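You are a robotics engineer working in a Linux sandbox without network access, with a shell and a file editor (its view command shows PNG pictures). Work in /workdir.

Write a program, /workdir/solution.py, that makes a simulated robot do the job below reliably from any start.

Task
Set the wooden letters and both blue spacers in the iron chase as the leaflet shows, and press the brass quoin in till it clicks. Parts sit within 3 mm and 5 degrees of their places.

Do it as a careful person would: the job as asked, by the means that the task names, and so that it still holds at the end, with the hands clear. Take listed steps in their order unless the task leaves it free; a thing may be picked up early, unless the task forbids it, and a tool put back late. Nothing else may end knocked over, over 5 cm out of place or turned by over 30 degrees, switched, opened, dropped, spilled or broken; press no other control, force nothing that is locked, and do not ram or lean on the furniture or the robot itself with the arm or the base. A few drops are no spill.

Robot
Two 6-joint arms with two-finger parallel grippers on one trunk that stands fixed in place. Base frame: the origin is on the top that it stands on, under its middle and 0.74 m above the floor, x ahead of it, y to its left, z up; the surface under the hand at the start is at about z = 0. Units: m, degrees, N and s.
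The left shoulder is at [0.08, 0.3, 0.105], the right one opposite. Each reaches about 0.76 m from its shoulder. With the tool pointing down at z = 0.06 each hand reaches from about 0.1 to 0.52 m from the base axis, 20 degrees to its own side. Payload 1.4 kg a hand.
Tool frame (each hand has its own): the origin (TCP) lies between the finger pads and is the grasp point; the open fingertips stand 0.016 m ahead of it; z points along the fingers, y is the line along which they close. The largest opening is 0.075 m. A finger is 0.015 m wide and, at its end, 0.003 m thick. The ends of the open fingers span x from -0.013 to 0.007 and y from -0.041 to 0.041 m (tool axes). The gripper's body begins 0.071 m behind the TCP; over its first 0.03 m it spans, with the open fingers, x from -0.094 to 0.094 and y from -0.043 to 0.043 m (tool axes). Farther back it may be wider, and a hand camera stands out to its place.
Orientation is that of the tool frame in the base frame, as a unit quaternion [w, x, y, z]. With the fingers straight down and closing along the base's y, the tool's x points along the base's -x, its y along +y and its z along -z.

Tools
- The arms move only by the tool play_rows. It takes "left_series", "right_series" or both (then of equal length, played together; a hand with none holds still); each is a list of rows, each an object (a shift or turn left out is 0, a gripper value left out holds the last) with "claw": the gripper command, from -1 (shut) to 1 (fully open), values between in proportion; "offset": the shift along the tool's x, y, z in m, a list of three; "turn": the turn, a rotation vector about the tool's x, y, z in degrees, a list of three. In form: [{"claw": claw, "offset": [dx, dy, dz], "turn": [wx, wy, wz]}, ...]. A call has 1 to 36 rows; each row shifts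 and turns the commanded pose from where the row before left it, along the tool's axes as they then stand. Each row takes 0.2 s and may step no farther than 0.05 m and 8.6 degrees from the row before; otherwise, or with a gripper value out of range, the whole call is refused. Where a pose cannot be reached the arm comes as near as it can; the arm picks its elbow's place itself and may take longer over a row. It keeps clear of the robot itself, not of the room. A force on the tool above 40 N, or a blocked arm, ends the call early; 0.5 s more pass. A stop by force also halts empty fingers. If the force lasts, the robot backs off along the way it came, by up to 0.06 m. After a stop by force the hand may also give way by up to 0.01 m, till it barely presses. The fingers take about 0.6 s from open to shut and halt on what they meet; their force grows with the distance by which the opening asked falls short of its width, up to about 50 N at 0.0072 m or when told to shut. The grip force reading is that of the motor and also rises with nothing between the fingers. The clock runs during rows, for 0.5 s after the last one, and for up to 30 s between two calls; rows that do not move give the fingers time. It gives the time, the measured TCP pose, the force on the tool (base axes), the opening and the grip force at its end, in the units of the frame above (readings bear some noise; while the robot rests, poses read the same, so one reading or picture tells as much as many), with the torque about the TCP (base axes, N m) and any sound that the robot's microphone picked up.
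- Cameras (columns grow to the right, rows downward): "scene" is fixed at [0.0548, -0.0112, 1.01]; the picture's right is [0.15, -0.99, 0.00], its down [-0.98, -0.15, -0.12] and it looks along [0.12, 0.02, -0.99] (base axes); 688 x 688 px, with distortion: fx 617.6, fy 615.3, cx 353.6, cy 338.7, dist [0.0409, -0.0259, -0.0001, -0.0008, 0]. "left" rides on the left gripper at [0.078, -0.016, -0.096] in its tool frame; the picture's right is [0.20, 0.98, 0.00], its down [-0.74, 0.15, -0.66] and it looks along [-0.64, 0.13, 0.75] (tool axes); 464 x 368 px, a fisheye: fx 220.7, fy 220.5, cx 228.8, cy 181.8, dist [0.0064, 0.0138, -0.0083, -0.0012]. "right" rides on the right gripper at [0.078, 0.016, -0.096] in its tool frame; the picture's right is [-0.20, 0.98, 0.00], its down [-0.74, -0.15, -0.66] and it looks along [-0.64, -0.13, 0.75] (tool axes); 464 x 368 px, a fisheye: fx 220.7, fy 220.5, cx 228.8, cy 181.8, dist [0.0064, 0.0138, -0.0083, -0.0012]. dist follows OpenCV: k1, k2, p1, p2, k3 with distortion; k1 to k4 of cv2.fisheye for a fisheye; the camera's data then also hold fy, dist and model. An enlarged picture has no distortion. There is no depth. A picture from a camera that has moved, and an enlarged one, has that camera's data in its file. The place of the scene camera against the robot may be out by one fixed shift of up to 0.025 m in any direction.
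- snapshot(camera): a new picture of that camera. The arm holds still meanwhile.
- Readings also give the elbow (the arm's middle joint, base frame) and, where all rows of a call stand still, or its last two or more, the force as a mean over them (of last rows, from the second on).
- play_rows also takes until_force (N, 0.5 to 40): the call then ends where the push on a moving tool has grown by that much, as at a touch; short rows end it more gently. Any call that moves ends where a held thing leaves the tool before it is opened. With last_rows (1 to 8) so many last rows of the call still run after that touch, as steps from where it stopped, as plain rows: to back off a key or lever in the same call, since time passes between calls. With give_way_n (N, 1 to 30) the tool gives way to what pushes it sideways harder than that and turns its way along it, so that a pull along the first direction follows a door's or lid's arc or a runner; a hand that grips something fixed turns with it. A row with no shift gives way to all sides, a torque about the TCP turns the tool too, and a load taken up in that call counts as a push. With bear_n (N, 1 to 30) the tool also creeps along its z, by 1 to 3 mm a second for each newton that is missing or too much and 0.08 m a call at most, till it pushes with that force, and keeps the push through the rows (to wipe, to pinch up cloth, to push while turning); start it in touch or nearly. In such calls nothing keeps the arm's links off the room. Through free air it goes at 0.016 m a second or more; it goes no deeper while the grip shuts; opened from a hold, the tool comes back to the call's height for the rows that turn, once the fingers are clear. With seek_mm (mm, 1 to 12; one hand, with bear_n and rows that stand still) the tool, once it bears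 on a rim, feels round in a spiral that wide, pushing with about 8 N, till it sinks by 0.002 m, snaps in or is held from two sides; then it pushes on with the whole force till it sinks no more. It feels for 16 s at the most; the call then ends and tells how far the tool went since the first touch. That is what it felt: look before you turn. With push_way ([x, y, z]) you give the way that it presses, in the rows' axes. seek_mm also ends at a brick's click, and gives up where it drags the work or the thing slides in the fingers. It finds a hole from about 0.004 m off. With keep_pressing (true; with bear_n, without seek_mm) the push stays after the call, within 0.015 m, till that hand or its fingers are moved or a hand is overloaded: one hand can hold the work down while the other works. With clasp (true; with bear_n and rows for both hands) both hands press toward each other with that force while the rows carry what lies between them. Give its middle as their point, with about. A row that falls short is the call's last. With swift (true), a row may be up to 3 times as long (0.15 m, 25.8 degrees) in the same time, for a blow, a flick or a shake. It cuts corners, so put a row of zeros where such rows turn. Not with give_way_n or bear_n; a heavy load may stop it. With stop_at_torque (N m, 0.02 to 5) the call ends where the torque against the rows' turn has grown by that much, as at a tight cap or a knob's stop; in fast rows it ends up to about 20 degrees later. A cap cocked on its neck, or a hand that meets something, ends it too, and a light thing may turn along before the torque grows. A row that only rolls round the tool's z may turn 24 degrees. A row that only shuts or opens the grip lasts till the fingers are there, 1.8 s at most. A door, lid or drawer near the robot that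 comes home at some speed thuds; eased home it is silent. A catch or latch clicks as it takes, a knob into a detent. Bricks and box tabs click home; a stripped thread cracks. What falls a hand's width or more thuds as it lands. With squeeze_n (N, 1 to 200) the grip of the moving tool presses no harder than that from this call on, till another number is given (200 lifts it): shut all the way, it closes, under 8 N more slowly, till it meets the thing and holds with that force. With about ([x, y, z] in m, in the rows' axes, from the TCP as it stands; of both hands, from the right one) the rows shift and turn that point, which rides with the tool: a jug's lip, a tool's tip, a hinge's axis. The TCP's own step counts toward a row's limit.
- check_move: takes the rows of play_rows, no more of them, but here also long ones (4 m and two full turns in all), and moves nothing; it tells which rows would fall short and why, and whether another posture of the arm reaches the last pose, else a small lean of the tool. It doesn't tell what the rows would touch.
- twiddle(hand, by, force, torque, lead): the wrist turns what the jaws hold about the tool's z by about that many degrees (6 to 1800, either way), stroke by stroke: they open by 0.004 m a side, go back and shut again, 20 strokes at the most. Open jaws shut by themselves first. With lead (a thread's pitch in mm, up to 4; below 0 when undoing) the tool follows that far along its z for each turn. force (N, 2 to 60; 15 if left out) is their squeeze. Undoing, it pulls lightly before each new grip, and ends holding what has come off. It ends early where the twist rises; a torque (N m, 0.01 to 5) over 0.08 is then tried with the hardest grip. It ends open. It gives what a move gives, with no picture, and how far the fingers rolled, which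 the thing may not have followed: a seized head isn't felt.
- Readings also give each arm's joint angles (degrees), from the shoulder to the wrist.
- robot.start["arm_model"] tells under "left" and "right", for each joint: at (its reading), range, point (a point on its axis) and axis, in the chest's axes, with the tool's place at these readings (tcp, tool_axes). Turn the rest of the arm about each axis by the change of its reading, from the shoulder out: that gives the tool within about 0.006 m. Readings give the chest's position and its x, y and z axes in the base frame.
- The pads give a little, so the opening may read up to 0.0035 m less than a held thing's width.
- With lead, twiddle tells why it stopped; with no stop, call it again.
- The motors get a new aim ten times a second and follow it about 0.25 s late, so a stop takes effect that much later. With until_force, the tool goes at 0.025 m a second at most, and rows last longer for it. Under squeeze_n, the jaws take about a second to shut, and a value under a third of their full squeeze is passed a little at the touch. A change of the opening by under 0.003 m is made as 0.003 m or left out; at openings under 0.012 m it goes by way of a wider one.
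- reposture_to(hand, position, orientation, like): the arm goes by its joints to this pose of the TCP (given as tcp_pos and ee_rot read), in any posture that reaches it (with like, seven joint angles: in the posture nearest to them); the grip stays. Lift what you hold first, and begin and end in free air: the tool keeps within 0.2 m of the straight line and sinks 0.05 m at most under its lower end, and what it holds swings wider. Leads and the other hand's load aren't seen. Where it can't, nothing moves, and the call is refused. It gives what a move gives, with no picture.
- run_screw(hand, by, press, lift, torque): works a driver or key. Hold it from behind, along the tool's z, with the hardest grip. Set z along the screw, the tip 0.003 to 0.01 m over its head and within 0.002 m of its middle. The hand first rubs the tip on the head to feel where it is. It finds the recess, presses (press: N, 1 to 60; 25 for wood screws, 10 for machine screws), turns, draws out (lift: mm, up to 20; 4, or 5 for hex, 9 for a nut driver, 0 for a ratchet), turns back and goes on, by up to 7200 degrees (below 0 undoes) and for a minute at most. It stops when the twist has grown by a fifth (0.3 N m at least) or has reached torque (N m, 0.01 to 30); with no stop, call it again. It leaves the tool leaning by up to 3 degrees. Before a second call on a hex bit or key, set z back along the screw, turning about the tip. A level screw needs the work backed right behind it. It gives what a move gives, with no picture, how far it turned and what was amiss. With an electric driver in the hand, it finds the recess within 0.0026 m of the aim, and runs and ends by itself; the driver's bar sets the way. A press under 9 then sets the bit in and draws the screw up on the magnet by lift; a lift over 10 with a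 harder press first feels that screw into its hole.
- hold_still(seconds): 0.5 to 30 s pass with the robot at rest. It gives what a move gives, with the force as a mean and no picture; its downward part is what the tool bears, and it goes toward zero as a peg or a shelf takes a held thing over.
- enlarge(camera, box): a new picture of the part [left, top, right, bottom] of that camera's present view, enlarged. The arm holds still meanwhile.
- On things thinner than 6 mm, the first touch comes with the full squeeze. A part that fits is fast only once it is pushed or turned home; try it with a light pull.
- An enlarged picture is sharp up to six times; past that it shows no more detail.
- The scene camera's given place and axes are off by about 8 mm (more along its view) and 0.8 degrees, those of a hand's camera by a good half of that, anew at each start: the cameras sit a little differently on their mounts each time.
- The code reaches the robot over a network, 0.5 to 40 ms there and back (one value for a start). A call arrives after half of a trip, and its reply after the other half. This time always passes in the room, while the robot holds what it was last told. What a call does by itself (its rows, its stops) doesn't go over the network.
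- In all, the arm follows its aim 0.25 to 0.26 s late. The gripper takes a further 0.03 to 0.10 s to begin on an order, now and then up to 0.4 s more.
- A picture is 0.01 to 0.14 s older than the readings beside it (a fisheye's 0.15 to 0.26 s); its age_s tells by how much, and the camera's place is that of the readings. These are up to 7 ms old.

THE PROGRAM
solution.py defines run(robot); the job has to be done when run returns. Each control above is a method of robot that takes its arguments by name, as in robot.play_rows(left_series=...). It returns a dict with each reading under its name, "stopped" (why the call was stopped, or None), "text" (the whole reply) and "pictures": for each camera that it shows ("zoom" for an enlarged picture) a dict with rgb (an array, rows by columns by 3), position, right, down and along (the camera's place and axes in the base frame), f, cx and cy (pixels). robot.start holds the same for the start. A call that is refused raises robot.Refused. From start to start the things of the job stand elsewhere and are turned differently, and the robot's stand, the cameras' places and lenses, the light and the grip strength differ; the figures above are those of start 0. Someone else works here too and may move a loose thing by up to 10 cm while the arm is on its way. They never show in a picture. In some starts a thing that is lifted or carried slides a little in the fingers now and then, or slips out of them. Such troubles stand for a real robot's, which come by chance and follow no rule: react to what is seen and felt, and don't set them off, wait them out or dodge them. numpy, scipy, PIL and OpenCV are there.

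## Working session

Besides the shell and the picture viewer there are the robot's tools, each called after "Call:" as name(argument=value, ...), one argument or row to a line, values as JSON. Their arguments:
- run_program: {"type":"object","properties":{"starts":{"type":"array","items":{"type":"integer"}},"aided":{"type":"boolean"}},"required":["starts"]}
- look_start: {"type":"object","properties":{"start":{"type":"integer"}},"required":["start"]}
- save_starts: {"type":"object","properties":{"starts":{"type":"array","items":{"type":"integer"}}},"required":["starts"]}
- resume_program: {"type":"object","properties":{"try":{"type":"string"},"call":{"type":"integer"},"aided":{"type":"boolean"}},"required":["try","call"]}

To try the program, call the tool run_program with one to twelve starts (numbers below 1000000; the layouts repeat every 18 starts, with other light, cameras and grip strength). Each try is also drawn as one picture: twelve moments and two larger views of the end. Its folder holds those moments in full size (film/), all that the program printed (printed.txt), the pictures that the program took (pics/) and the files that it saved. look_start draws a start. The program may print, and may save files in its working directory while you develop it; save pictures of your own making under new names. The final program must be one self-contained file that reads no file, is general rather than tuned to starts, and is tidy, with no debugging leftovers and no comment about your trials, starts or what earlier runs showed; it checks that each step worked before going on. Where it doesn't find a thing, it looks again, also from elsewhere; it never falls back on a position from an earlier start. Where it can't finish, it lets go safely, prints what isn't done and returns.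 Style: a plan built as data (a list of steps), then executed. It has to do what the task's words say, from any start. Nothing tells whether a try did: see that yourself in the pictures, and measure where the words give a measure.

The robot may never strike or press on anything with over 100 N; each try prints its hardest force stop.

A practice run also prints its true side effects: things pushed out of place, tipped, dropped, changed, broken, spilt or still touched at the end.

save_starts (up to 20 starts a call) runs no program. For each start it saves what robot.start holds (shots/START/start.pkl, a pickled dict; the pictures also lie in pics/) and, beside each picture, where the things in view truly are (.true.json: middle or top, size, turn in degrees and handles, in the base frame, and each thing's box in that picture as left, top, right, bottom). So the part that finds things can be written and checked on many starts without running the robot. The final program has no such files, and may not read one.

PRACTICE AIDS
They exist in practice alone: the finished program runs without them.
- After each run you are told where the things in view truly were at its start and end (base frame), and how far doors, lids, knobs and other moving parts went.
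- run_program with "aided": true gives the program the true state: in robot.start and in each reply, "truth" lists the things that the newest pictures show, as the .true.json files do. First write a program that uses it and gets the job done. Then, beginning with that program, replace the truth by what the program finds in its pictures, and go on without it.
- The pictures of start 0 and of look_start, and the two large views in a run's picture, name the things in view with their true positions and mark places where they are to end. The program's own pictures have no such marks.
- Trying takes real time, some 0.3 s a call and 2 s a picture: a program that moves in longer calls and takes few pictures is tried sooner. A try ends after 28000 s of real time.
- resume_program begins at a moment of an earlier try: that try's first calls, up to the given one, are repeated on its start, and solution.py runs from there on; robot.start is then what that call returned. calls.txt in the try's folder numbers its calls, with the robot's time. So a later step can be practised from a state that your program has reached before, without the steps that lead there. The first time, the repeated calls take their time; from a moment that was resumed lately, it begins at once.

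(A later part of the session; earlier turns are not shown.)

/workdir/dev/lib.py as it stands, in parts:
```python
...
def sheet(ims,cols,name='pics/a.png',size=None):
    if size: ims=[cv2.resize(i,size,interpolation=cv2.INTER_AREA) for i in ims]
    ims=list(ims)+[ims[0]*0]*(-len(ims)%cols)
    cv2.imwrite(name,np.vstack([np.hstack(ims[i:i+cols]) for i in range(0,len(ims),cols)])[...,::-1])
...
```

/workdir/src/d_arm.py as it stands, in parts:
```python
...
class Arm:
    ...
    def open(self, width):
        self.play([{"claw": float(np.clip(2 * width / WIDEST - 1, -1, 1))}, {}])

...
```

```bash
cd /workdir && cat src/f_plan.py src/g_job.py dev/z_debug.py dev/lib.py
```

```text
# ------------------------------------------------------------------ choosing grips

DOWN = pose(turn=np.diag([-1.0, 1.0, -1.0]))
PAD = np.array([-3 * MM, 0, TIP - 8.5 * MM])        # this point of the fingers meets the middle of a part's top
TIP_CORNERS = np.array([[x, 0, TIP] for x in FINGER_CUTS[0, :2]])
ROBOT_SOLIDS = (box((-0.045, -0.045, 0), (0.045, 0.045, 0.05)).solids
                + box((-0.03, -0.03, 0), (0.03, 0.03, 1), (LIGHT, 0), 1).solids)


def finger_points():
    cuts = [[np.interp(-z, -FINGER_CUTS[:, 4], column) for column in FINGER_CUTS.T]
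            for z in TIP - np.r_[0:40:3, 55, 70] * MM]
    return np.array([(x, y, z) for x0, x1, y0, y1, z in cuts for y in (y0, y1)
                     for x in np.linspace(x0, x1, 2 + int((x1 - x0) / (4 * MM)))])


FINGER_POINTS = finger_points()
BODY_POINTS = np.array([(x, y, z) for x0, x1, half, z in [(-0.094, 0.01, 0.05, -0.071), (0.01, 0.094, 0.03, -0.08),
                                                          (-0.115, 0.04, 0.04, -0.17)]
                        for x in np.linspace(x0, x1, 5) for y in (-half, 0, half)])


def gripper_points(opening):
    finger = FINGER_POINTS + (0, opening / 2, 0)
    return np.vstack([finger, finger * (1, -1, 1), BODY_POINTS])


def distance(points, solids):
    return min(((points @ solid[:, :3].T - solid[:, 3]).max(1).min() for solid in solids), default=1.0)


def short_of(value, wanted):
    """A cost that is 0 where there is as much as wanted, and 1 where there is nothing."""
    return max(1 - value / wanted, 0) ** 2


@dataclass
class Grip:
    tool: np.ndarray        # the tool's pose in the part's frame
    width: float            # of the part between the fingers
    opening: float
    cost: float


def top_grips(part, axes):
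    """Grips from above that close along one of these axes of the part, plainest first."""
    grips, corners = [], part.corners
    top = min(corners[:, 2].max(), (part.pose[2, 3] + BODY) if part.pose[2, 2] > 0.9 else 1)
    for axis, sign, lean, shift, shallow, spare in product(
            axes, (1, -1), (0, 12, -12, 24, -24), (0, 4, -4), (0, 3), (6, 3)):
        across = sign * part.pose[:3, axis]
        if abs(across[2]) < 0.3:
            tool = flat(*part.middle[:2], np.arctan2(-across[0], across[1]), top) @ pose((shift * MM, 0, 0)) @ DOWN
            tool = tool @ pose(turn=(0, lean * DEG, 0)) @ pose(-PAD)
            depth = top - apply(tool, TIP_CORNERS)[:, 2].min()
            tool = raised(tool, depth - (8.5 - shallow) * MM)
            width = np.ptp(corners @ across)
            cost = (lean / 16) ** 2 + abs(shift) * 0.2 + shallow * 0.6 + (6 - spare) * 0.2
            grips.append(Grip(inv(part.pose) @ tool, width, width + 2 * spare * MM, cost))
    return sorted(grips, key=lambda grip: grip.cost)


@dataclass
class Move:
    """One arm takes a part with a grip and sets it down at the goal."""
    cost: float
    arm: Arm = None
    part: Part = None
    grip: Grip = None
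    goal: np.ndarray = None


class Planner:
    def __init__(self, bench, arms):
        self.bench, self.arms = bench, arms
        self.failed = []        # (arm, tool pose) of grips that came to nothing

    def strain(self, arm, tool, opening, part):
        """What it costs to have the hand there: infinite where it can't be, small where it has room."""
        q, reached = arm.solve(tool)
        if not reached:
            return np.inf
        points = apply(tool, gripper_points(opening))
        near = [t for t in self.bench.things[1:] if t is not part and norm(t.pose[:3, 3] - tool[:3, 3]) < 0.1]
        solids = [solid_moved(s, t.pose) for t in (self.bench.chase, *near) for s in SHAPES[t.kind].solids]
        room = min(distance(points, solids), points[:, 2].min())
        own = distance(apply(inv(nudge(arm.errors[:6])), points),
                       ROBOT_SOLIDS + [solid for other in self.arms for solid in other.base_solids])
        if min(room, own) < 0.3 * MM:
            return np.inf
        tried = sum(a is arm and norm(gap(T, tool) * [1, 1, 1, 0.05, 0.05, 0.05]) < 0.02 for a, T in self.failed)
        return (4 * short_of(room, 4 * MM) + 6 * short_of(own, 0.025) + 2 * tried
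                + 3 * min(short_of(self.bench.leeway(points), 10 * MM), 4)
                + 3 * short_of(min(q - arm.low), 6 * DEG) + 3 * short_of(min(arm.high - q), 6 * DEG)
                + short_of(norm(tool[:2, 3] - arm.points[0, :2]) - 0.1, 0.12) * 4)

    def best_move(self, part, grips, goals, worst=np.inf):
        """The cheapest move to one of the goals, given as (cost, pose) with the cheapest first."""
        best = Move(worst)
        for grip, arm in product(grips, self.arms):
            if not goals or grip.cost + goals[0][0] >= best.cost:
                break
            cost = grip.cost + self.strain(arm, part.pose @ grip.tool, grip.opening, part)
            for extra, goal in goals:
                if cost + extra >= best.cost:
                    break
                total = cost + extra + self.strain(arm, goal @ grip.tool, grip.opening, part)
                if total < best.cost:
                    best = Move(total, arm, part, grip, goal)
        return best

    def seats(self, index):
        """The poses in which a part may go into its place in the row."""
        (low, high), kind = self.bench.room(index), ROW[index]
        x = min(low + WIDTHS[kind] / 2 + 5 * MM, (low + high) / 2)
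        return [self.bench.seat(x, turn) for turn in ([0] if kind in ONE_WAY else [0, np.pi])]

    def spots(self, part, count=14):
        """Free places on the table, as (cost, x, y): roomy, near the part and well apart."""
        bench = self.bench
        taken = bench.top.outline(bench.chase.shape.edges.at) | ~bench.top.seen
        for other in bench.loose:
            taken |= bench.top.outline(other.corners) & (other is not part)
        room = np.minimum(bench.free, cv2.distanceTransform(np.uint8(~taken), cv2.DIST_L2, 5) * CELL)
        reach = np.max([norm(GRID - arm.points[0, :2], axis=2) for arm in self.arms], 0)
        cost = (3 * np.maximum(1 - room / 0.06, 0) + 2 * norm(GRID - part.middle[:2], axis=2)
                + 10 * np.maximum(reach - 0.42, 0))
        cost[(room < 0.03) | (GRID[..., 0] < 0.08) | (GRID[..., 0] > 0.42)] = np.inf
        spots = []
        while len(spots) < count and np.isfinite(cost.min()):
            xy = GRID.reshape(-1, 2)[cost.argmin()]
            spots.append((cost.min(), *xy))
            cost[norm(GRID - xy, axis=2) < 0.04] = np.inf
        return spots

    def stopovers(self, part, seats):
        """Poses on the table from which a plain grip takes the part to its seat, as (cost, pose)."""
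        plain = top_grips(Part(part.kind, np.eye(4)), [1])[:2]
        ways = [(min(self.strain(arm, raised(seat, 4 * MM) @ grip.tool, grip.opening, part) for seat in seats),
                 arm, grip) for arm, grip in product(self.arms, plain)]
        found = []
        for (extra, x, y), yaw in product(self.spots(part), np.arange(0, 360, 30) * DEG):
            T = flat(x, y, yaw)
            cost = min((cost + self.strain(arm, T @ grip.tool, grip.opening, part)
                        for cost, arm, grip in ways if cost < np.inf), default=np.inf)
            if cost < np.inf:
                found.append((extra + 2 * cost, T))
        return sorted(found, key=lambda goal: goal[0])

    def next_move(self, index):
        """Straight into the chase if an arm can do that well, or else to a stopover on the table.
        Also tells which of the two it is."""
        seats = self.seats(index)
        parts = [part for part in self.bench.loose if part.kind == ROW[index]]
        direct = min((self.best_move(part, top_grips(part, [1]), [(0, raised(seat, 4 * MM)) for seat in seats])
                      for part in parts), key=lambda move: move.cost)
        best = Move(direct.cost - 2)
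        for part in parts if direct.cost > 2 else []:
            move = self.best_move(part, top_grips(part, [0, 1]), self.stopovers(part, seats), best.cost)
            best = move if move.arm else best
        if not (best.arm or direct.arm):
            raise Trouble(f"no grip was found on the {ROW[index]}")
        return (best, False) if best.arm else (direct, True)


# ------------------------------------------------------------------ the job

CRUISE = 0.073          # height of the TCP on the way
SLOW = 0.012            # metres a row, near things


def within(miss, shift, turn):
    return norm(miss[:2]) < shift and abs(miss[2]) < 1.5 * MM and norm(miss[3:]) < turn


class Compositor:
    def __init__(self, robot):
        self.robot = robot
        self.arms = [Arm(robot, side) for side in ("left", "right")]
        self.bench = Bench(robot)
        self.planner = Planner(self.bench, self.arms)

    def rise(self, arm):
        if arm.tool[2, 3] < CRUISE - 5 * MM:
            arm.go(raised(arm.tool, CRUISE - arm.tool[2, 3]), 0.02)

    def travel(self, arm, goal):
        """Goes over everything on the table to above the goal."""
        self.rise(arm)
        arm.go(raised(goal, max(CRUISE - goal[2, 3], 0)))

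    def park(self, arm):
        if np.abs(arm.links - PARKED).max() > 5 * DEG:
            self.rise(arm)
            arm.glide(np.r_[arm.links[0], READY[1:]] if arm.links[0] < 20 * DEG else READY + [20 * DEG, 0, 0, 0, 0, 0])
            arm.glide(PARKED)

    def get_ready(self):
        for arm in self.arms:
            if not arm.calibrate():
                raise Trouble("fingers")
            self.park(arm)
        self.bench.find_chase()
        self.bench.survey()
        for arm, sign in zip(self.arms, (1, -1)):
            arm.glide(READY)
            x, y = self.bench.chase.pose[:2, 3]
            for dx, dy, yaw in (-0.02, 0.05, -70), (-0.07, 0.02, 0), (0.04, 0.1, -110):
                arm.go(flat(x + dx, np.clip(sign * y + dy, 0, 0.2) * sign, sign * yaw * DEG, 0.1) @ DOWN)
                arm.look(self.bench.things)
            self.park(arm)

    def see(self, arm, part):
        """Measures the hand and a part that stands on the bench against each other."""
        view, _ = arm.look(self.bench.things)
        solids = [solid_moved(solid, arm.tool) for solid in arm.own_solids()]
        solids += [solid for t in self.bench.things if t is not part for solid in t.shape.solids]
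        seen = fit_part(view, arm.camera, part, ON_TABLE, solids)
        if seen.match < 0.4:
            self.bench.loose.remove(part)
            raise Trouble(f"the {part.kind} is not where it was")
        part.pose = seen.pose

    def see_held(self, arm):
        """Measures where the hand is and how the part sits in its fingers."""
        view, _ = arm.look(self.bench.things)
        fingers = [solid_moved(solid, np.eye(4), 0.5 * MM) for solid in gripper_shape(arm.opening).solids]
        for doubt in 1, 4:
            seen = fit_part(view, arm.mount, arm.held, np.r_[[1 * MM] * 3, [1.5 * DEG] * 3] * doubt, fingers)
            if seen.match > 0.5:
                break
        arm.held = seen
        if seen.match < 0.3:
            raise Trouble(f"the {seen.kind} has slipped in the fingers")
        return arm.tool @ seen.pose

    def take(self, move):
        arm, part, grip = move.arm, move.part, move.grip
        arm.glide(READY + [20 * DEG, 0, 0, 0, 0, 0])
        self.travel(arm, part.pose @ grip.tool)
        arm.open(grip.opening)
        self.see(arm, part)
        for height in 16 * MM, 0:
            for _ in range(3):
                arm.go(raised(part.pose @ grip.tool, height), SLOW)
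                self.see(arm, part)
                if within(gap(arm.tool, raised(part.pose @ grip.tool, height)), 1.5 * MM, 2 * DEG):
                    break
        arm.open(0)
        if not -4.5 * MM < arm.opening - grip.width < 2 * MM:
            raise Trouble(f"the fingers did not close on the {part.kind}")
        self.bench.loose.remove(part)
        arm.held = Part(part.kind, inv(arm.tool) @ part.pose)
        arm.held.pose[1, 3] -= arm.held.middle[1]
        self.rise(arm)
        self.see_held(arm)

    def carry(self, arm, goal, pace=SLOW):
        return arm.go(goal @ inv(arm.held.pose), pace)

    def release(self, arm, opening):
        part = Part(arm.held.kind, arm.tool @ arm.held.pose)
        arm.held = None
        arm.open(opening)
        self.rise(arm)
        return part

    def put_down(self, move):
        arm = move.arm
        self.travel(arm, move.goal @ inv(arm.held.pose))
        self.see_held(arm)
        self.carry(arm, raised(move.goal, 6 * MM))
        self.see_held(arm)
        self.carry(arm, raised(move.goal, -0.5 * MM))
        self.release(arm, move.grip.opening)

    def set_in(self, move, index):
        arm, bench = move.arm, self.bench
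        seat = min(self.planner.seats(index), key=lambda T: norm(gap(T, move.goal)))
        hover = raised(seat, RIM - FLOOR + 3 * MM)
        low, high = bench.room(index)
        tight = high - low < WIDTHS[ROW[index]] + 6 * MM
        first = pose(bench.chase.pose[:3, 0] * 3 * MM * tight) @ hover
        self.travel(arm, first @ inv(arm.held.pose))
        self.see_held(arm)
        self.carry(arm, raised(first, 10 * MM))
        self.see_held(arm)
        if tight:
            self.carry(arm, first)
        for attempt in range(3):
            for _ in range(5):
                self.carry(arm, hover)
                miss = gap(inv(seat) @ self.see_held(arm), inv(seat) @ hover)
                if within(miss * [1 if tight else 0.3, 1, 0.7, 1, 1, 1], 0.7 * MM, 1.5 * DEG):
                    break
            self.carry(arm, raised(seat, 0.5 * MM), 0.006)
            if self.see_held(arm)[2, 3] < RIM - 3 * MM:
                break
        else:
            raise Trouble(f"the {ROW[index]} did not go into the chase")
        packed = -WELL_HALF[0] + sum(WIDTHS[kind] for kind in ROW[:index]) + WIDTHS[ROW[index]] / 2
        if not tight:
            self.carry(arm, pose(bench.chase.pose[:3, 0] * (packed - 3 * MM - bench.along(Part("", seat)))) @ raised(seat, 0.5 * MM), 0.004)
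            self.see_held(arm)
        part = self.release(arm, move.grip.opening)
        bench.row[index] = Part(part.kind, bench.seat(bench.along(part), yaw_of(inv(bench.chase.pose) @ seat)))

    def fill(self, index):
        for _ in range(5):
            if index in self.bench.row:
                return
            move, direct = self.planner.next_move(index)
            self.take(move)
            if direct:
                self.set_in(move, index)
            else:
                self.put_down(move)
            self.park(move.arm)
            self.bench.survey()


def run(robot):
    job = Compositor(robot)
    job.get_ready()
    for index in range(len(ROW)):
        job.fill(index)


# ---- development hooks
import time, pickle, traceback
np.set_printoptions(precision=2,suppress=True,linewidth=200)
U6=np.r_[[1000]*3,[1/DEG]*3];DBG=dict(n=0,pic='',t=0,last=None)
def _kind(name): return 'spacer' if 'spacer' in name else 'quoin' if 'quoin' in name else name[7].upper() if 'letter' in name else None
def say(*a): print(f"[{DBG['n']:3d} {DBG['t']:5.1f}]",*a,file=LOG,flush=True)
LOG=open("dbg.txt","w")
class Spy:
    def __init__(s,r): s._r=r;s.start=r.start;s.Refused=r.Refused
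    def __getattr__(s,name):
        def call(**k):
            r=getattr(s._r,name)(**k);DBG['n']+=1;DBG['t']=r.get('time_s',DBG['t']);DBG['last']=r
            if 'truth' in r:DBG['truth']=r['truth']
            odd=[l for l in r['text'].split('\n') if not l.startswith(('time_s','left_','right_','chest','left joints','right joints'))]
            if name not in('snapshot','enlarge') and (odd or r['stopped']):say(name,r['stopped'],odd,[k for k in r if not k.startswith(('time_s','left_','right_','chest','text','pictures','stopped','truth'))])
            return r
        return call
def wrapm(cls,name,after=None,before=None):
    old=getattr(cls,name)
    def new(s,*a,**k):
        b=before(s,*a,**k) if before else None
        r=old(s,*a,**k)
        if after:after(s,r,b,*a,**k)
        return r
    setattr(cls,name,new)
wrapm(Arm,'locate',lambda s,r,b,*a:say('  locate',s.side[0],round(r,2),gap(b,s.tool)*U6),lambda s,*a:s.tool)
wrapm(Arm,'go',lambda s,r,b,g,*a:say('  go',s.side[0],g[:3,3]*1000,'miss',gap(g,s.tool)*U6,'F',r[s.side+'_contact_force']))
wrapm(Arm,'open',lambda s,r,b,w:say('  open',round(w*1000,1),s.opening*1000,DBG['last'][s.side+'_grip_force']))
def _held(s,r,b,arm):
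    T=inv(s.bench.chase.pose)@r;say('  held',arm.held.kind,round(arm.held.match,2),'slid',gap(b,arm.held.pose)*U6,'in chase',T[:3,3]*1000,rotvec(T@flat(0,0,-np.pi*round(yaw_of(T)/np.pi)))/DEG)
wrapm(Compositor,'see_held',_held,lambda s,arm:arm.held.pose)
wrapm(Compositor,'see',lambda s,r,b,arm,p:say('  see',p.kind,gap(b,p.pose)*U6),lambda s,arm,p:p.pose)
def _move(s,r,b,i):
    m=r[0];say('PLAN',i,ROW[i],'direct' if r[1] else 'stopover',m.arm.side,'cost',round(m.cost,2),round(m.grip.cost,2),'w',round(m.grip.width*1000),'from',m.part.pose[:3,3]*1000,round(yaw_of(m.part.pose)/DEG),'to',m.goal[:3,3]*1000,round(yaw_of(m.goal)/DEG),'t',round(time.time()-b,1))
wrapm(Planner,'next_move',_move,lambda s,i:time.time())
def _survey(s,r,b,*a,**k):
    say('SURVEY loose',[(p.kind,round(float(p.match),2)) for p in s.loose]);say('  row',[(p.kind,round(float(p.match),2),*((inv(s.chase.pose)@p.pose)[:2,3]*1000-[-108.9+1000*(sum(WIDTHS[k] for k in ROW[:i])+WIDTHS[p.kind]/2),0]).round(1).tolist()) for i,p in s.row.items()])
wrapm(Bench,'survey',_survey)
_Trouble_init=Trouble.__init__
def _ti(s,*a): _Trouble_init(s,*a);say('TROUBLE',*a)
Trouble.__init__=_ti
_run=run
def run(robot):
    t=time.time()
    try:_run(Spy(robot))
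    except Exception:print(traceback.format_exc());say(traceback.format_exc())
    say('END',round(time.time()-t),round(time.process_time()))
import glob,pickle,time,sys
for f in sorted(glob.glob('/workdir/src/[a-y]_*.py')): exec(compile(open(f).read(),f,'exec'))
np.set_printoptions(precision=2,suppress=True,linewidth=170)
def draw(view,edges,T,match=None,scale=2,im=None):
    if im is None: im=cv2.resize(view.rgb,None,fx=scale,fy=scale,interpolation=cv2.INTER_CUBIC)
    if len(edges)==0: return im
    uv=(view.project(apply(T,edges.at))+0.5)*scale-0.5
    for i,p in enumerate(uv):
        col=(0,255,255) if match is None else (0,255,0) if match[i]>0.5 else (255,0,255)
        if np.abs(p).max()<1e4: cv2.circle(im,(int(p[0]*8),int(p[1]*8)),8,col,-1,cv2.LINE_AA,3)
    return im
def sheet(ims,cols,name='pics/a.png',size=None):
    if size: ims=[cv2.resize(i,size,interpolation=cv2.INTER_AREA) for i in ims]
    ims=list(ims)+[ims[0]*0]*(-len(ims)%cols)
    cv2.imwrite(name,np.vstack([np.hstack(ims[i:i+cols]) for i in range(0,len(ims),cols)])[...,::-1])
def kind_of(name): return 'spacer' if 'spacer' in name else 'quoin' if 'quoin' in name else name[7].upper() if 'letter' in name else None
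def rpose(r,h):
    q=r[h+'_ee_rot']; return pose(r[h+'_tcp_pos'],Rotation.from_quat([*q[1:],q[0]]).as_matrix())
```

```bash
cd /workdir && cat runs/011_start0/dbg.txt; cat runs/011_start0/printed.txt; ls runs/011_start0 runs/011_start0/pics | head -100; cat shots/0/pics/*scene*.true.json | head -150
```

```text
[ 22  11.8] SURVEY loose [('R', 0.89), ('F', 0.89), ('E', 0.84), ('spacer', 0.95), ('I', 0.86), ('quoin', 0.82), ('G', 0.94), ('spacer', 0.66), ('A', 0.93), ('L', 0.83)]
[ 22  11.8]   row []
[ 24  22.1]   go l [262.12  98.15 100.  ] miss [-1.29  1.03 -0.69  0.14  0.24 -0.1 ] F [0.1, 0.1, 1.2]
[ 25  22.1]   locate l 0.73 [ 6.87 17.97  2.05  0.93 -0.43 -1.16]
[ 26  25.3]   go l [212.12  68.15 100.  ] miss [-0.92  0.2  -0.33  0.19  0.11 -0.38] F [2.7, -1.9, 1.5]
[ 27  25.3]   locate l 0.71 [ 0.91  1.42 -0.72  0.44 -0.03 -0.5 ]
[ 28  29.5]   go l [322.12 148.15 100.  ] miss [ 2.27 -0.64 -0.56 -0.35  0.    0.41] F [-2.1, 1.5, -2.0]
[ 29  29.5]   locate l 0.77 [ 0.47  0.45 -0.09 -0.25 -0.01  0.86]
[ 33  43.7]   go r [262.12  -1.85 100.  ] miss [0.6  2.2  0.86 0.06 0.05 0.2 ] F [-3.0, -3.3, -2.4]
[ 34  43.7]   locate r 0.82 [ 5.97 12.03 -4.1  -0.36  1.92  2.02]
[ 35  47.1]   go r [212.12   0.   100.  ] miss [-0.02 -2.09 -1.37 -0.39  0.22  0.01] F [1.2, 2.3, 1.1]
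[ 36  47.1]   locate r 0.77 [ 0.88 -2.25  1.09 -0.6   0.08  0.89]
[ 37  51.3]   go r [322.12 -51.85 100.  ] miss [ 0.62  0.62 -1.06  0.04  0.16 -0.64] F [-2.6, -2.1, -0.6]
[ 38  51.3]   locate r 0.86 [-0.11  0.63  1.24  0.39  0.2  -1.25]
[ 40  58.6] PLAN 0 spacer direct left cost 0.0 0.0 w 36 from [285.95 269.79   0.  ] 20 to [281.   141.04   8.  ] -89 t 0.1
[ 42  64.9]   go l [283.13 268.77  73.  ] miss [-1.4   1.34  1.49  0.15  0.15  0.02] F [3.0, -0.7, 1.3]
[ 43  66.0]   open 48.0 47.9 0.0
[ 44  66.0]   locate l 0.82 [-2.52  1.72  2.2   0.05 -0.33  0.06]
[ 44  66.0]   see spacer [ 0.33  0.33  0.    0.    0.   -0.06]
[ 45  68.0]   go l [283.46 269.1   43.5 ] miss [-1.9  -0.58  0.27  0.05  0.57  0.29] F [0.7, 0.1, 2.1]
[ 46  68.0]   locate l 0.77 [-1.57 -0.02  0.11  0.16  0.15  0.01]
[ 46  68.0]   see spacer [-0.01  0.32  0.    0.    0.    0.34]
[ 47  69.8]   go l [283.45 269.4   43.5 ] miss [-0.91 -0.12  0.05 -0.02  0.46 -0.15] F [-2.0, 0.0, 0.0]
[ 48  69.8]   locate l 0.77 [ 0.3   0.06  0.19  0.05 -0.03  0.09]
[ 48  69.8]   see spacer [ 0.    0.02  0.    0.    0.   -0.29]
[ 49  71.6]   go l [283.45 269.44  27.5 ] miss [-1.08  0.99  0.3   0.03  0.47  0.21] F [-0.5, -1.2, 0.5]
[ 50  71.6]   locate l 0.77 [-0.97 -0.04 -0.11  0.03  0.2  -0.04]
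[ 50  71.6]   see spacer [-0.02  0.1   0.    0.    0.    0.55]
[ 51  73.3]   go l [283.44 269.5   27.5 ] miss [-0.91  0.08  0.52 -0.09  0.22 -0.07] F [2.4, 0.4, 0.1]
[ 52  73.3]   locate l 0.76 [ 1.05 -0.17  0.26 -0.05 -0.22 -0.  ]
[ 52  73.3]   see spacer [-0.08 -0.03  0.    0.    0.   -0.11]
[ 53  74.9]   open 0 35.0 50.1
[ 54  76.8]   go l [284.19 267.9   73.  ] miss [-1.46  1.39  0.52  0.01  0.09 -0.03] F [-0.1, 0.8, -1.9]
[ 55  76.8]   locate l 0.8 [ 1.87 -0.01  0.08 -0.04 -0.41  0.06]
[ 55  76.8]   held spacer 0.56 slid [-0.45  0.09 -0.1   0.03 -0.13  0.2 ] in chase [-222.19    8.34   44.83] [  0.4    0.26 -70.43]
[ 56  81.1]   go l [280.92 144.2   73.  ] miss [-2.5   0.41 -1.51  0.14  0.81  0.08] F [-1.6, 2.3, -1.3]
[ 57  81.1]   locate l 0.82 [-0.32  0.36 -0.78 -0.04  0.14  0.05]
[ 57  81.1]   held spacer 0.93 slid [ 1.11 -0.22 -0.28 -0.3   0.24 -0.34] in chase [-94.86  -3.5   42.2 ] [-0.65  0.35  0.46]
[ 58  83.0]   go l [281.32 143.22  56.9 ] miss [-0.66 -0.49 -0.21  0.36  0.6  -0.35] F [0.3, -0.5, 1.4]
[ 59  83.0]   locate l 0.79 [ 0.15  0.16 -0.09  0.06 -0.02 -0.22]
[ 59  83.0]   held spacer 0.97 slid [ 0.37 -0.1  -0.54 -0.36  0.03 -0.05] in chase [-93.17  -0.91  28.63] [-0.21  0.46 -0.51]
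[ 60  84.8]   go l [281.6  142.86  46.35] miss [-1.22  1.34 -0.25  0.43  0.38  0.11] F [-0.1, -1.2, 0.8]
[ 61  84.8]   locate l 0.78 [ 0.38  0.76 -0.33  0.07  0.03  0.13]
[ 61  84.8]   held spacer 0.98 slid [ 0.84  0.1  -0.76 -0.34  0.52 -0.37] in chase [-96.1   -0.89  18.57] [-0.07  1.04  0.6 ]
[ 62  86.6]   go l [281.65 142.26  45.59] miss [-0.58  1.63 -0.43  0.12  0.3   0.14] F [1.6, -2.4, 0.1]
[ 63  86.6]   locate l 0.8 [ 0.47  0.26  0.07  0.01 -0.05  0.06]
[ 63  86.6]   held spacer 0.97 slid [ 0.26 -0.21 -0.38  0.13  0.22 -0.3 ] in chase [-95.12  -0.4   18.42] [-0.38  0.36  0.49]
[ 64  88.3]   go l [281.8  142.1   45.21] miss [-0.41  0.12 -0.07  0.21  0.23 -0.25] F [2.3, -1.9, 0.5]
[ 65  88.3]   locate l 0.75 [-0.39 -0.55  0.13 -0.06  0.03 -0.16]
[ 65  88.3]   held spacer 0.97 slid [-0.25  0.15  0.05 -0.32 -0.17  0.09] in chase [-92.31  -0.79  18.41] [ 0.06 -0.02 -0.49]
[ 66  90.1]   go l [281.8  142.26  45.25] miss [-0.97  1.67 -0.85  0.34  0.32  0.02] F [-2.6, 1.8, -0.9]
[ 67  90.1]   locate l 0.79 [ 0.69  0.28 -0.25  0.   -0.09  0.11]
[ 67  90.1]   held spacer 0.97 slid [ 0.29  0.01 -0.25 -0.22  0.05 -0.09] in chase [-95.3   -0.34  17.55] [-0.    0.39  0.23]
[ 68  91.9]   go l [281.88 141.99  45.  ] miss [-1.16 -0.56 -0.11  0.05  0.39 -0.27] F [-1.2, 2.9, -1.3]
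[ 69  91.9]   locate l 0.77 [-0.3  -0.04 -0.33  0.02  0.06 -0.05]
[ 69  91.9]   held spacer 0.98 slid [-0.28  0.42  0.22 -0.24 -0.2  -0.05] in chase [-92.07  -1.28  17.74] [-0.21 -0.13 -0.25]
[ 70  93.9]   go l [281.58 142.18  31.33] miss [-0.52  1.39  3.44  0.32  0.33  0.75] F [-0.8, -1.2, 6.9]
[ 71  93.9]   locate l 0.76 [ 0.66  0.2   0.34 -0.03 -0.1   0.05]
[ 71  93.9]   held spacer 0.94 slid [-0.39 -0.21  0.16 -0.18 -0.69  0.06] in chase [-94.22  -0.14   8.13] [-0.04 -0.4   0.77]
[ 72  95.7]   go l [281.78 150.24  31.49] miss [ 0.29 -3.96  3.99 -0.89 -0.43 -0.4 ] F [0.2, -3.7, 3.3]
[ 73  95.7]   locate l 0.74 [-0.25 -0.34 -0.14 -0.07  0.07 -0.  ]
[ 73  95.7]   held spacer 0.52 slid [ 0.27  0.2  -0.13 -0.07  0.04 -0.02] in chase [-96.43   0.35   8.49] [ 0.42 -0.92 -0.39]
[ 74  97.3]   open 48.0 47.9 0.0
[ 75  99.0]   go l [278.85 146.43  73.  ] miss [ 1.79  2.65  0.87  0.85 -0.18  0.02] F [-1.3, -0.8, -1.5]
[ 79 105.8] SURVEY loose [('R', 0.89), ('F', 0.89), ('E', 0.84), ('I', 0.86), ('quoin', 0.82), ('G', 0.94), ('spacer', 0.66), ('A', 0.93), ('L', 0.83)]
[ 79 105.8]   row [('spacer', 0.69, 3.0, 0.6)]
[ 79 105.8] PLAN 1 E direct right cost 0.04 0.0 w 36 from [195.08  92.96   0.  ] 171 to [281.3  116.22   8.  ] -89 t 0.0
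[ 81 113.1]   go r [192.12  93.4   73.  ] miss [-0.6   0.17 -0.56  0.08  0.16  0.46] F [-1.7, -3.7, -0.4]
[ 82 114.2]   open 48.0 47.9 0.1
[ 83 114.2]   locate r 0.54 [ 0.57  0.42 -0.6  -0.34  0.01  0.31]
[ 83 114.2] TROUBLE the E is not where it was
[ 83 114.2] Traceback (most recent call last):
  File "solution.py", line 1211, in run
    try:_run(Spy(robot))
        ~~~~^^^^^^^^^^^^
  File "solution.py", line 1164, in run
    job.fill(index)
    ~~~~~~~~^^^^^^^
  File "solution.py", line 1151, in fill
    self.take(move)
    ~~~~~~~~~^^^^^^
  File "solution.py", line 1080, in take
    self.see(arm, part)
    ~~~~~~~~^^^^^^^^^^^
  File "solution.py", line 1188, in new
    r=old(s,*a,**k)
  File "solution.py", line 1059, in see
    raise Trouble(f"the {part.kind} is not where it was")
<run_path>.Trouble: the E is not where it was

[ 83 114.2] END 65 6
Traceback (most recent call last):
  File "solution.py", line 1211, in run
    try:_run(Spy(robot))
        ~~~~^^^^^^^^^^^^
  File "solution.py", line 1164, in run
    job.fill(index)
    ~~~~~~~~^^^^^^^
  File "solution.py", line 1151, in fill
    self.take(move)
    ~~~~~~~~~^^^^^^
  File "solution.py", line 1080, in take
    self.see(arm, part)
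    ~~~~~~~~^^^^^^^^^^^
  File "solution.py", line 1188, in new
    r=old(s,*a,**k)
  File "solution.py", line 1059, in see
    raise Trouble(f"the {part.kind} is not where it was")
<run_path>.Trouble: the E is not where it was

runs/011_start0:
calls.txt
dbg.txt
film
film.png
pics
printed.txt
solution.py

runs/011_start0/pics:
000_left.json
000_left.png
000_right.json
000_right.png
000_scene.json
000_scene.png
001_zoom.json
001_zoom.png
006_zoom.json
006_zoom.png
011_scene.json
011_scene.png
012_zoom.json
012_zoom.png
013_scene.json
013_scene.png
014_zoom.json
014_zoom.png
015_zoom.json
015_zoom.png
016_zoom.json
016_zoom.png
017_zoom.json
017_zoom.png
018_zoom.json
018_zoom.png
019_zoom.json
019_zoom.png
020_zoom.json
020_zoom.png
021_zoom.json
021_zoom.png
022_zoom.json
022_zoom.png
023_zoom.json
023_zoom.png
024_zoom.json
024_zoom.png
028_left.json
028_left.png
031_left.json
031_left.png
033_left.json
033_left.png
040_right.json
040_right.png
043_right.json
043_right.png
045_right.json
045_right.png
053_left.json
053_left.png
056_left.json
056_left.png
058_left.json
058_left.png
060_left.json
060_left.png
063_left.json
063_left.png
066_left.json
066_left.png
069_left.json
069_left.png
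071_left.json
071_left.png
073_left.json
073_left.png
076_left.json
076_left.png
078_left.json
078_left.png
080_left.json
080_left.png
083_left.json
083_left.png
085_left.json
085_left.png
087_left.json
087_left.png
094_scene.json
094_scene.png
095_zoom.json
095_zoom.png
100_right.json
100_right.png
{"time_s": 0.0, "things": [{"name": "blue spacer", "centre": [0.284, 0.251, 0.01], "size": [0.022, 0.036, 0.02], "yaw": 19.0, "tilt": 0, "foot_top_z": [0.0, 0.02], "box": [190, 238, 217, 258]}, {"name": "letter e block", "centre": [0.191, 0.077, 0.012], "size": [0.022, 0.036, 0.023], "yaw": 171.0, "tilt": 0, "foot_top_z": [0.0, 0.023], "box": [289, 308, 315, 328]}, {"name": "letter l block", "centre": [0.418, -0.203, 0.012], "size": [0.02, 0.036, 0.023], "yaw": -24.0, "tilt": 0, "foot_top_z": [0.0, 0.023], "box": [476, 193, 504, 218]}, {"name": "letter i block", "centre": [0.352, 0.095, 0.012], "size": [0.012, 0.036, 0.023], "yaw": 142.0, "tilt": 0, "foot_top_z": [0.0, 0.023], "box": [295, 209, 315, 232]}, {"name": "letter g block", "centre": [0.395, 0.251, 0.012], "size": [0.027, 0.036, 0.023], "yaw": -27.0, "tilt": 0, "foot_top_z": [0.0, 0.023], "box": [200, 168, 229, 197]}, {"name": "letter a block", "centre": [0.395, -0.008, 0.012], "size": [0.029, 0.036, 0.023], "yaw": 11.0, "tilt": 0, "foot_top_z": [0.0, 0.023], "box": [359, 192, 382, 214]}, {"name": "letter r block", "centre": [0.081, -0.152, 0.012], "size": [0.025, 0.036, 0.023], "yaw": 77.0, "tilt": 0, "foot_top_z": [0.0, 0.023], "box": [423, 391, 447, 418]}, {"name": "letter f block", "centre": [0.137, 0.092, 0.012], "size": [0.018, 0.036, 0.023], "yaw": -81.0, "tilt": 0, "foot_top_z": [0.0, 0.023], "box": [282, 338, 294, 361]}, {"name": "blue spacer", "centre": [0.39, -0.265, 0.01], "size": [0.022, 0.036, 0.02], "yaw":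 73.0, "tilt": 0, "foot_top_z": [0.0, 0.02], "box": [514, 213, 538, 240]}, {"name": "spring quoin", "centre": [0.379, -0.104, 0.01], "size": [0.02, 0.036, 0.02], "yaw": -112.0, "tilt": 0, "foot_top_z": [0.0, 0.02], "box": [416, 207, 439, 234]}, {"name": "paper fence", "centre": [0.427, 0.36, 0.008], "size": [0.014, 0.044, 0.016], "yaw": -90.0, "tilt": 0, "foot_top_z": [0.0, 0.016], "box": [149, 141, 159, 171]}, {"name": "thumb nut", "centre": [0.342, 0.355, 0.008], "size": [0.031, 0.031, 0.015], "yaw": -90.0, "tilt": 0, "foot_top_z": [0.0, 0.015], "box": [135, 195, 156, 216]}, {"name": "bearing block", "centre": [0.348, 0.42, 0.018], "size": [0.018, 0.056, 0.036], "yaw": -88.0, "tilt": 0, "foot_top_z": [0.0, 0.037], "box": [101, 174, 117, 211]}, {"name": "bearing cap", "centre": [0.442, 0.42, 0.008], "size": [0.018, 0.056, 0.016], "yaw": -93.0, "tilt": 0, "foot_top_z": [0.0, 0.016], "box": [106, 129, 125, 161]}, {"name": "thumb nut", "centre": [0.257, 0.355, 0.008], "size": [0.031, 0.031, 0.015], "yaw": -90.0, "tilt": 0, "foot_top_z": [0.0, 0.015], "box": [127, 245, 148, 265]}, {"name": "bearing block", "centre": [0.256, 0.42, 0.018], "size": [0.018, 0.056, 0.036], "yaw": -92.0, "tilt": 0, "foot_top_z": [0.0, 0.037]}]}
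```

View /workdir/start0/pics/000_scene.png

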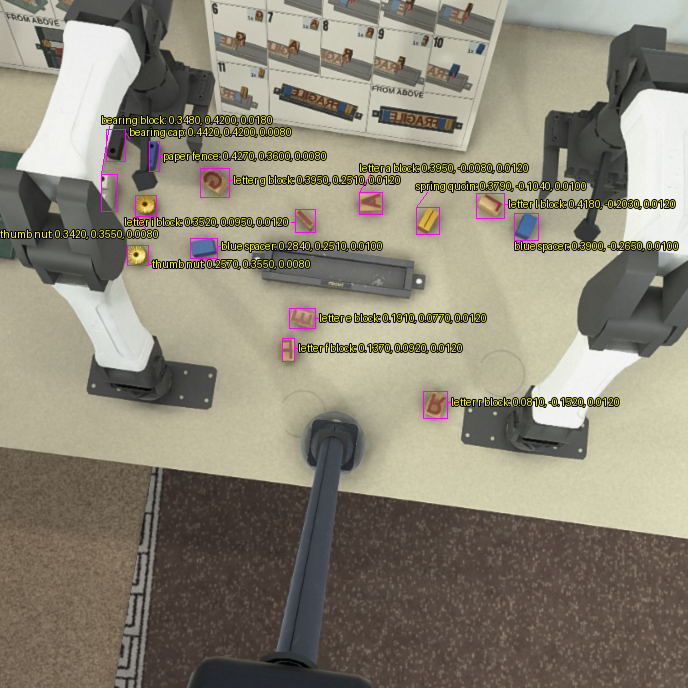

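```bash
cd /workdir && ls runs; ls pics; for d in runs/00[1-8]*; do echo $d; ls $d/pics | grep png | head -30 | tr '\n' ' '; echo; done; cat runs/011_start0/calls.txt | tail -32 | cut -c1-200
```

```text
002_start1
003_start1
004_start0
005_start0
005_start3
006_start0
006_start3
007_start3
008_start3
009_start13
009_start15
009_start6
010_start0
010_start14
010_start4
011_start0
a.png
b.png
h_006_start0.png
h_006_start3.png
m0.png
m1.png
m2.png
runs/002_start1
000_left.png 000_right.png 000_scene.png 
runs/003_start1
000_left.png 000_right.png 000_scene.png 001_zoom.png 002_zoom.png 003_zoom.png 004_zoom.png 005_zoom.png 006_zoom.png 007_zoom.png 008_zoom.png 009_zoom.png 010_zoom.png 
runs/004_start0
000_left.png 000_right.png 000_scene.png 037_left.png 038_scene.png 039_zoom.png 041_zoom.png 043_zoom.png 045_zoom.png 
runs/005_start0
000_left.png 000_right.png 000_scene.png 006_left.png 012_right.png 013_scene.png 
runs/005_start3
000_left.png 000_right.png 000_scene.png 006_left.png 012_right.png 013_scene.png 
runs/006_start0
000_left.png 000_right.png 000_scene.png 006_left.png 012_right.png 013_scene.png 014_zoom.png 015_zoom.png 016_zoom.png 017_zoom.png 018_zoom.png 019_zoom.png 020_zoom.png 021_zoom.png 022_zoom.png 023_zoom.png 024_zoom.png 025_zoom.png 026_zoom.png 027_zoom.png 033_left.png 034_zoom.png 037_left.png 038_zoom.png 042_left.png 043_zoom.png 046_left.png 047_zoom.png 050_left.png 051_zoom.png 
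runs/006_start3
000_left.png 000_right.png 000_scene.png 006_left.png 012_right.png 013_scene.png 014_zoom.png 015_zoom.png 016_zoom.png 017_zoom.png 018_zoom.png 019_zoom.png 020_zoom.png 021_zoom.png 022_zoom.png 023_zoom.png 024_zoom.png 025_zoom.png 026_zoom.png 027_zoom.png 033_left.png 034_zoom.png 037_left.png 038_zoom.png 042_left.png 043_zoom.png 046_left.png 047_zoom.png 050_left.png 051_zoom.png 
runs/007_start3
000_left.png 000_right.png 000_scene.png 022_zoom.png 024_zoom.png 027_zoom.png 029_zoom.png 031_zoom.png 
runs/008_start3
000_left.png 000_right.png 000_scene.png 014_zoom.png 016_zoom.png 019_zoom.png 022_zoom.png 024_zoom.png 026_zoom.png 029_zoom.png 031_zoom.png 033_zoom.png 035_zoom.png 037_zoom.png 039_zoom.png 042_zoom.png 
52 73.3 s snapshot
53 74.9 s play_rows
54 76.8 s play_rows
55 76.8 s snapshot
56 81.1 s play_rows
57 81.1 s snapshot
58 83.0 s play_rows
59 83.0 s snapshot
60 84.8 s play_rows
61 84.8 s snapshot
62 86.6 s play_rows
63 86.6 s snapshot
64 88.3 s play_rows
65 88.4 s snapshot
66 90.1 s play_rows
67 90.1 s snapshot
68 91.9 s play_rows
69 91.9 s snapshot
70 93.9 s play_rows
71 93.9 s snapshot
72 95.7 s play_rows
73 95.7 s snapshot
74 97.3 s play_rows
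75 99.0 s play_rows
76 102.1 s play_rows
77 105.8 s play_rows
78 105.8 s snapshot
79 105.9 s enlarge
80 109.8 s play_rows
81 113.1 s play_rows
82 114.2 s play_rows
83 114.2 s snapshot
```

```bash
cd /workdir && python3 -c "
exec(open('dev/lib.py').read())
R=lambda p:cv2.imread(p)[...,::-1]
sheet([R('runs/003_start1/pics/%03d_zoom.png'%i) for i in range(1,11)],4,size=(480,480))
sheet([R('runs/011_start0/pics/%s.png'%i) for i in ('069_left','071_left','083_left','085_left','087_left','095_zoom')],3,'pics/b.png',size=(696,552))
"
```

```text
(no output)
```

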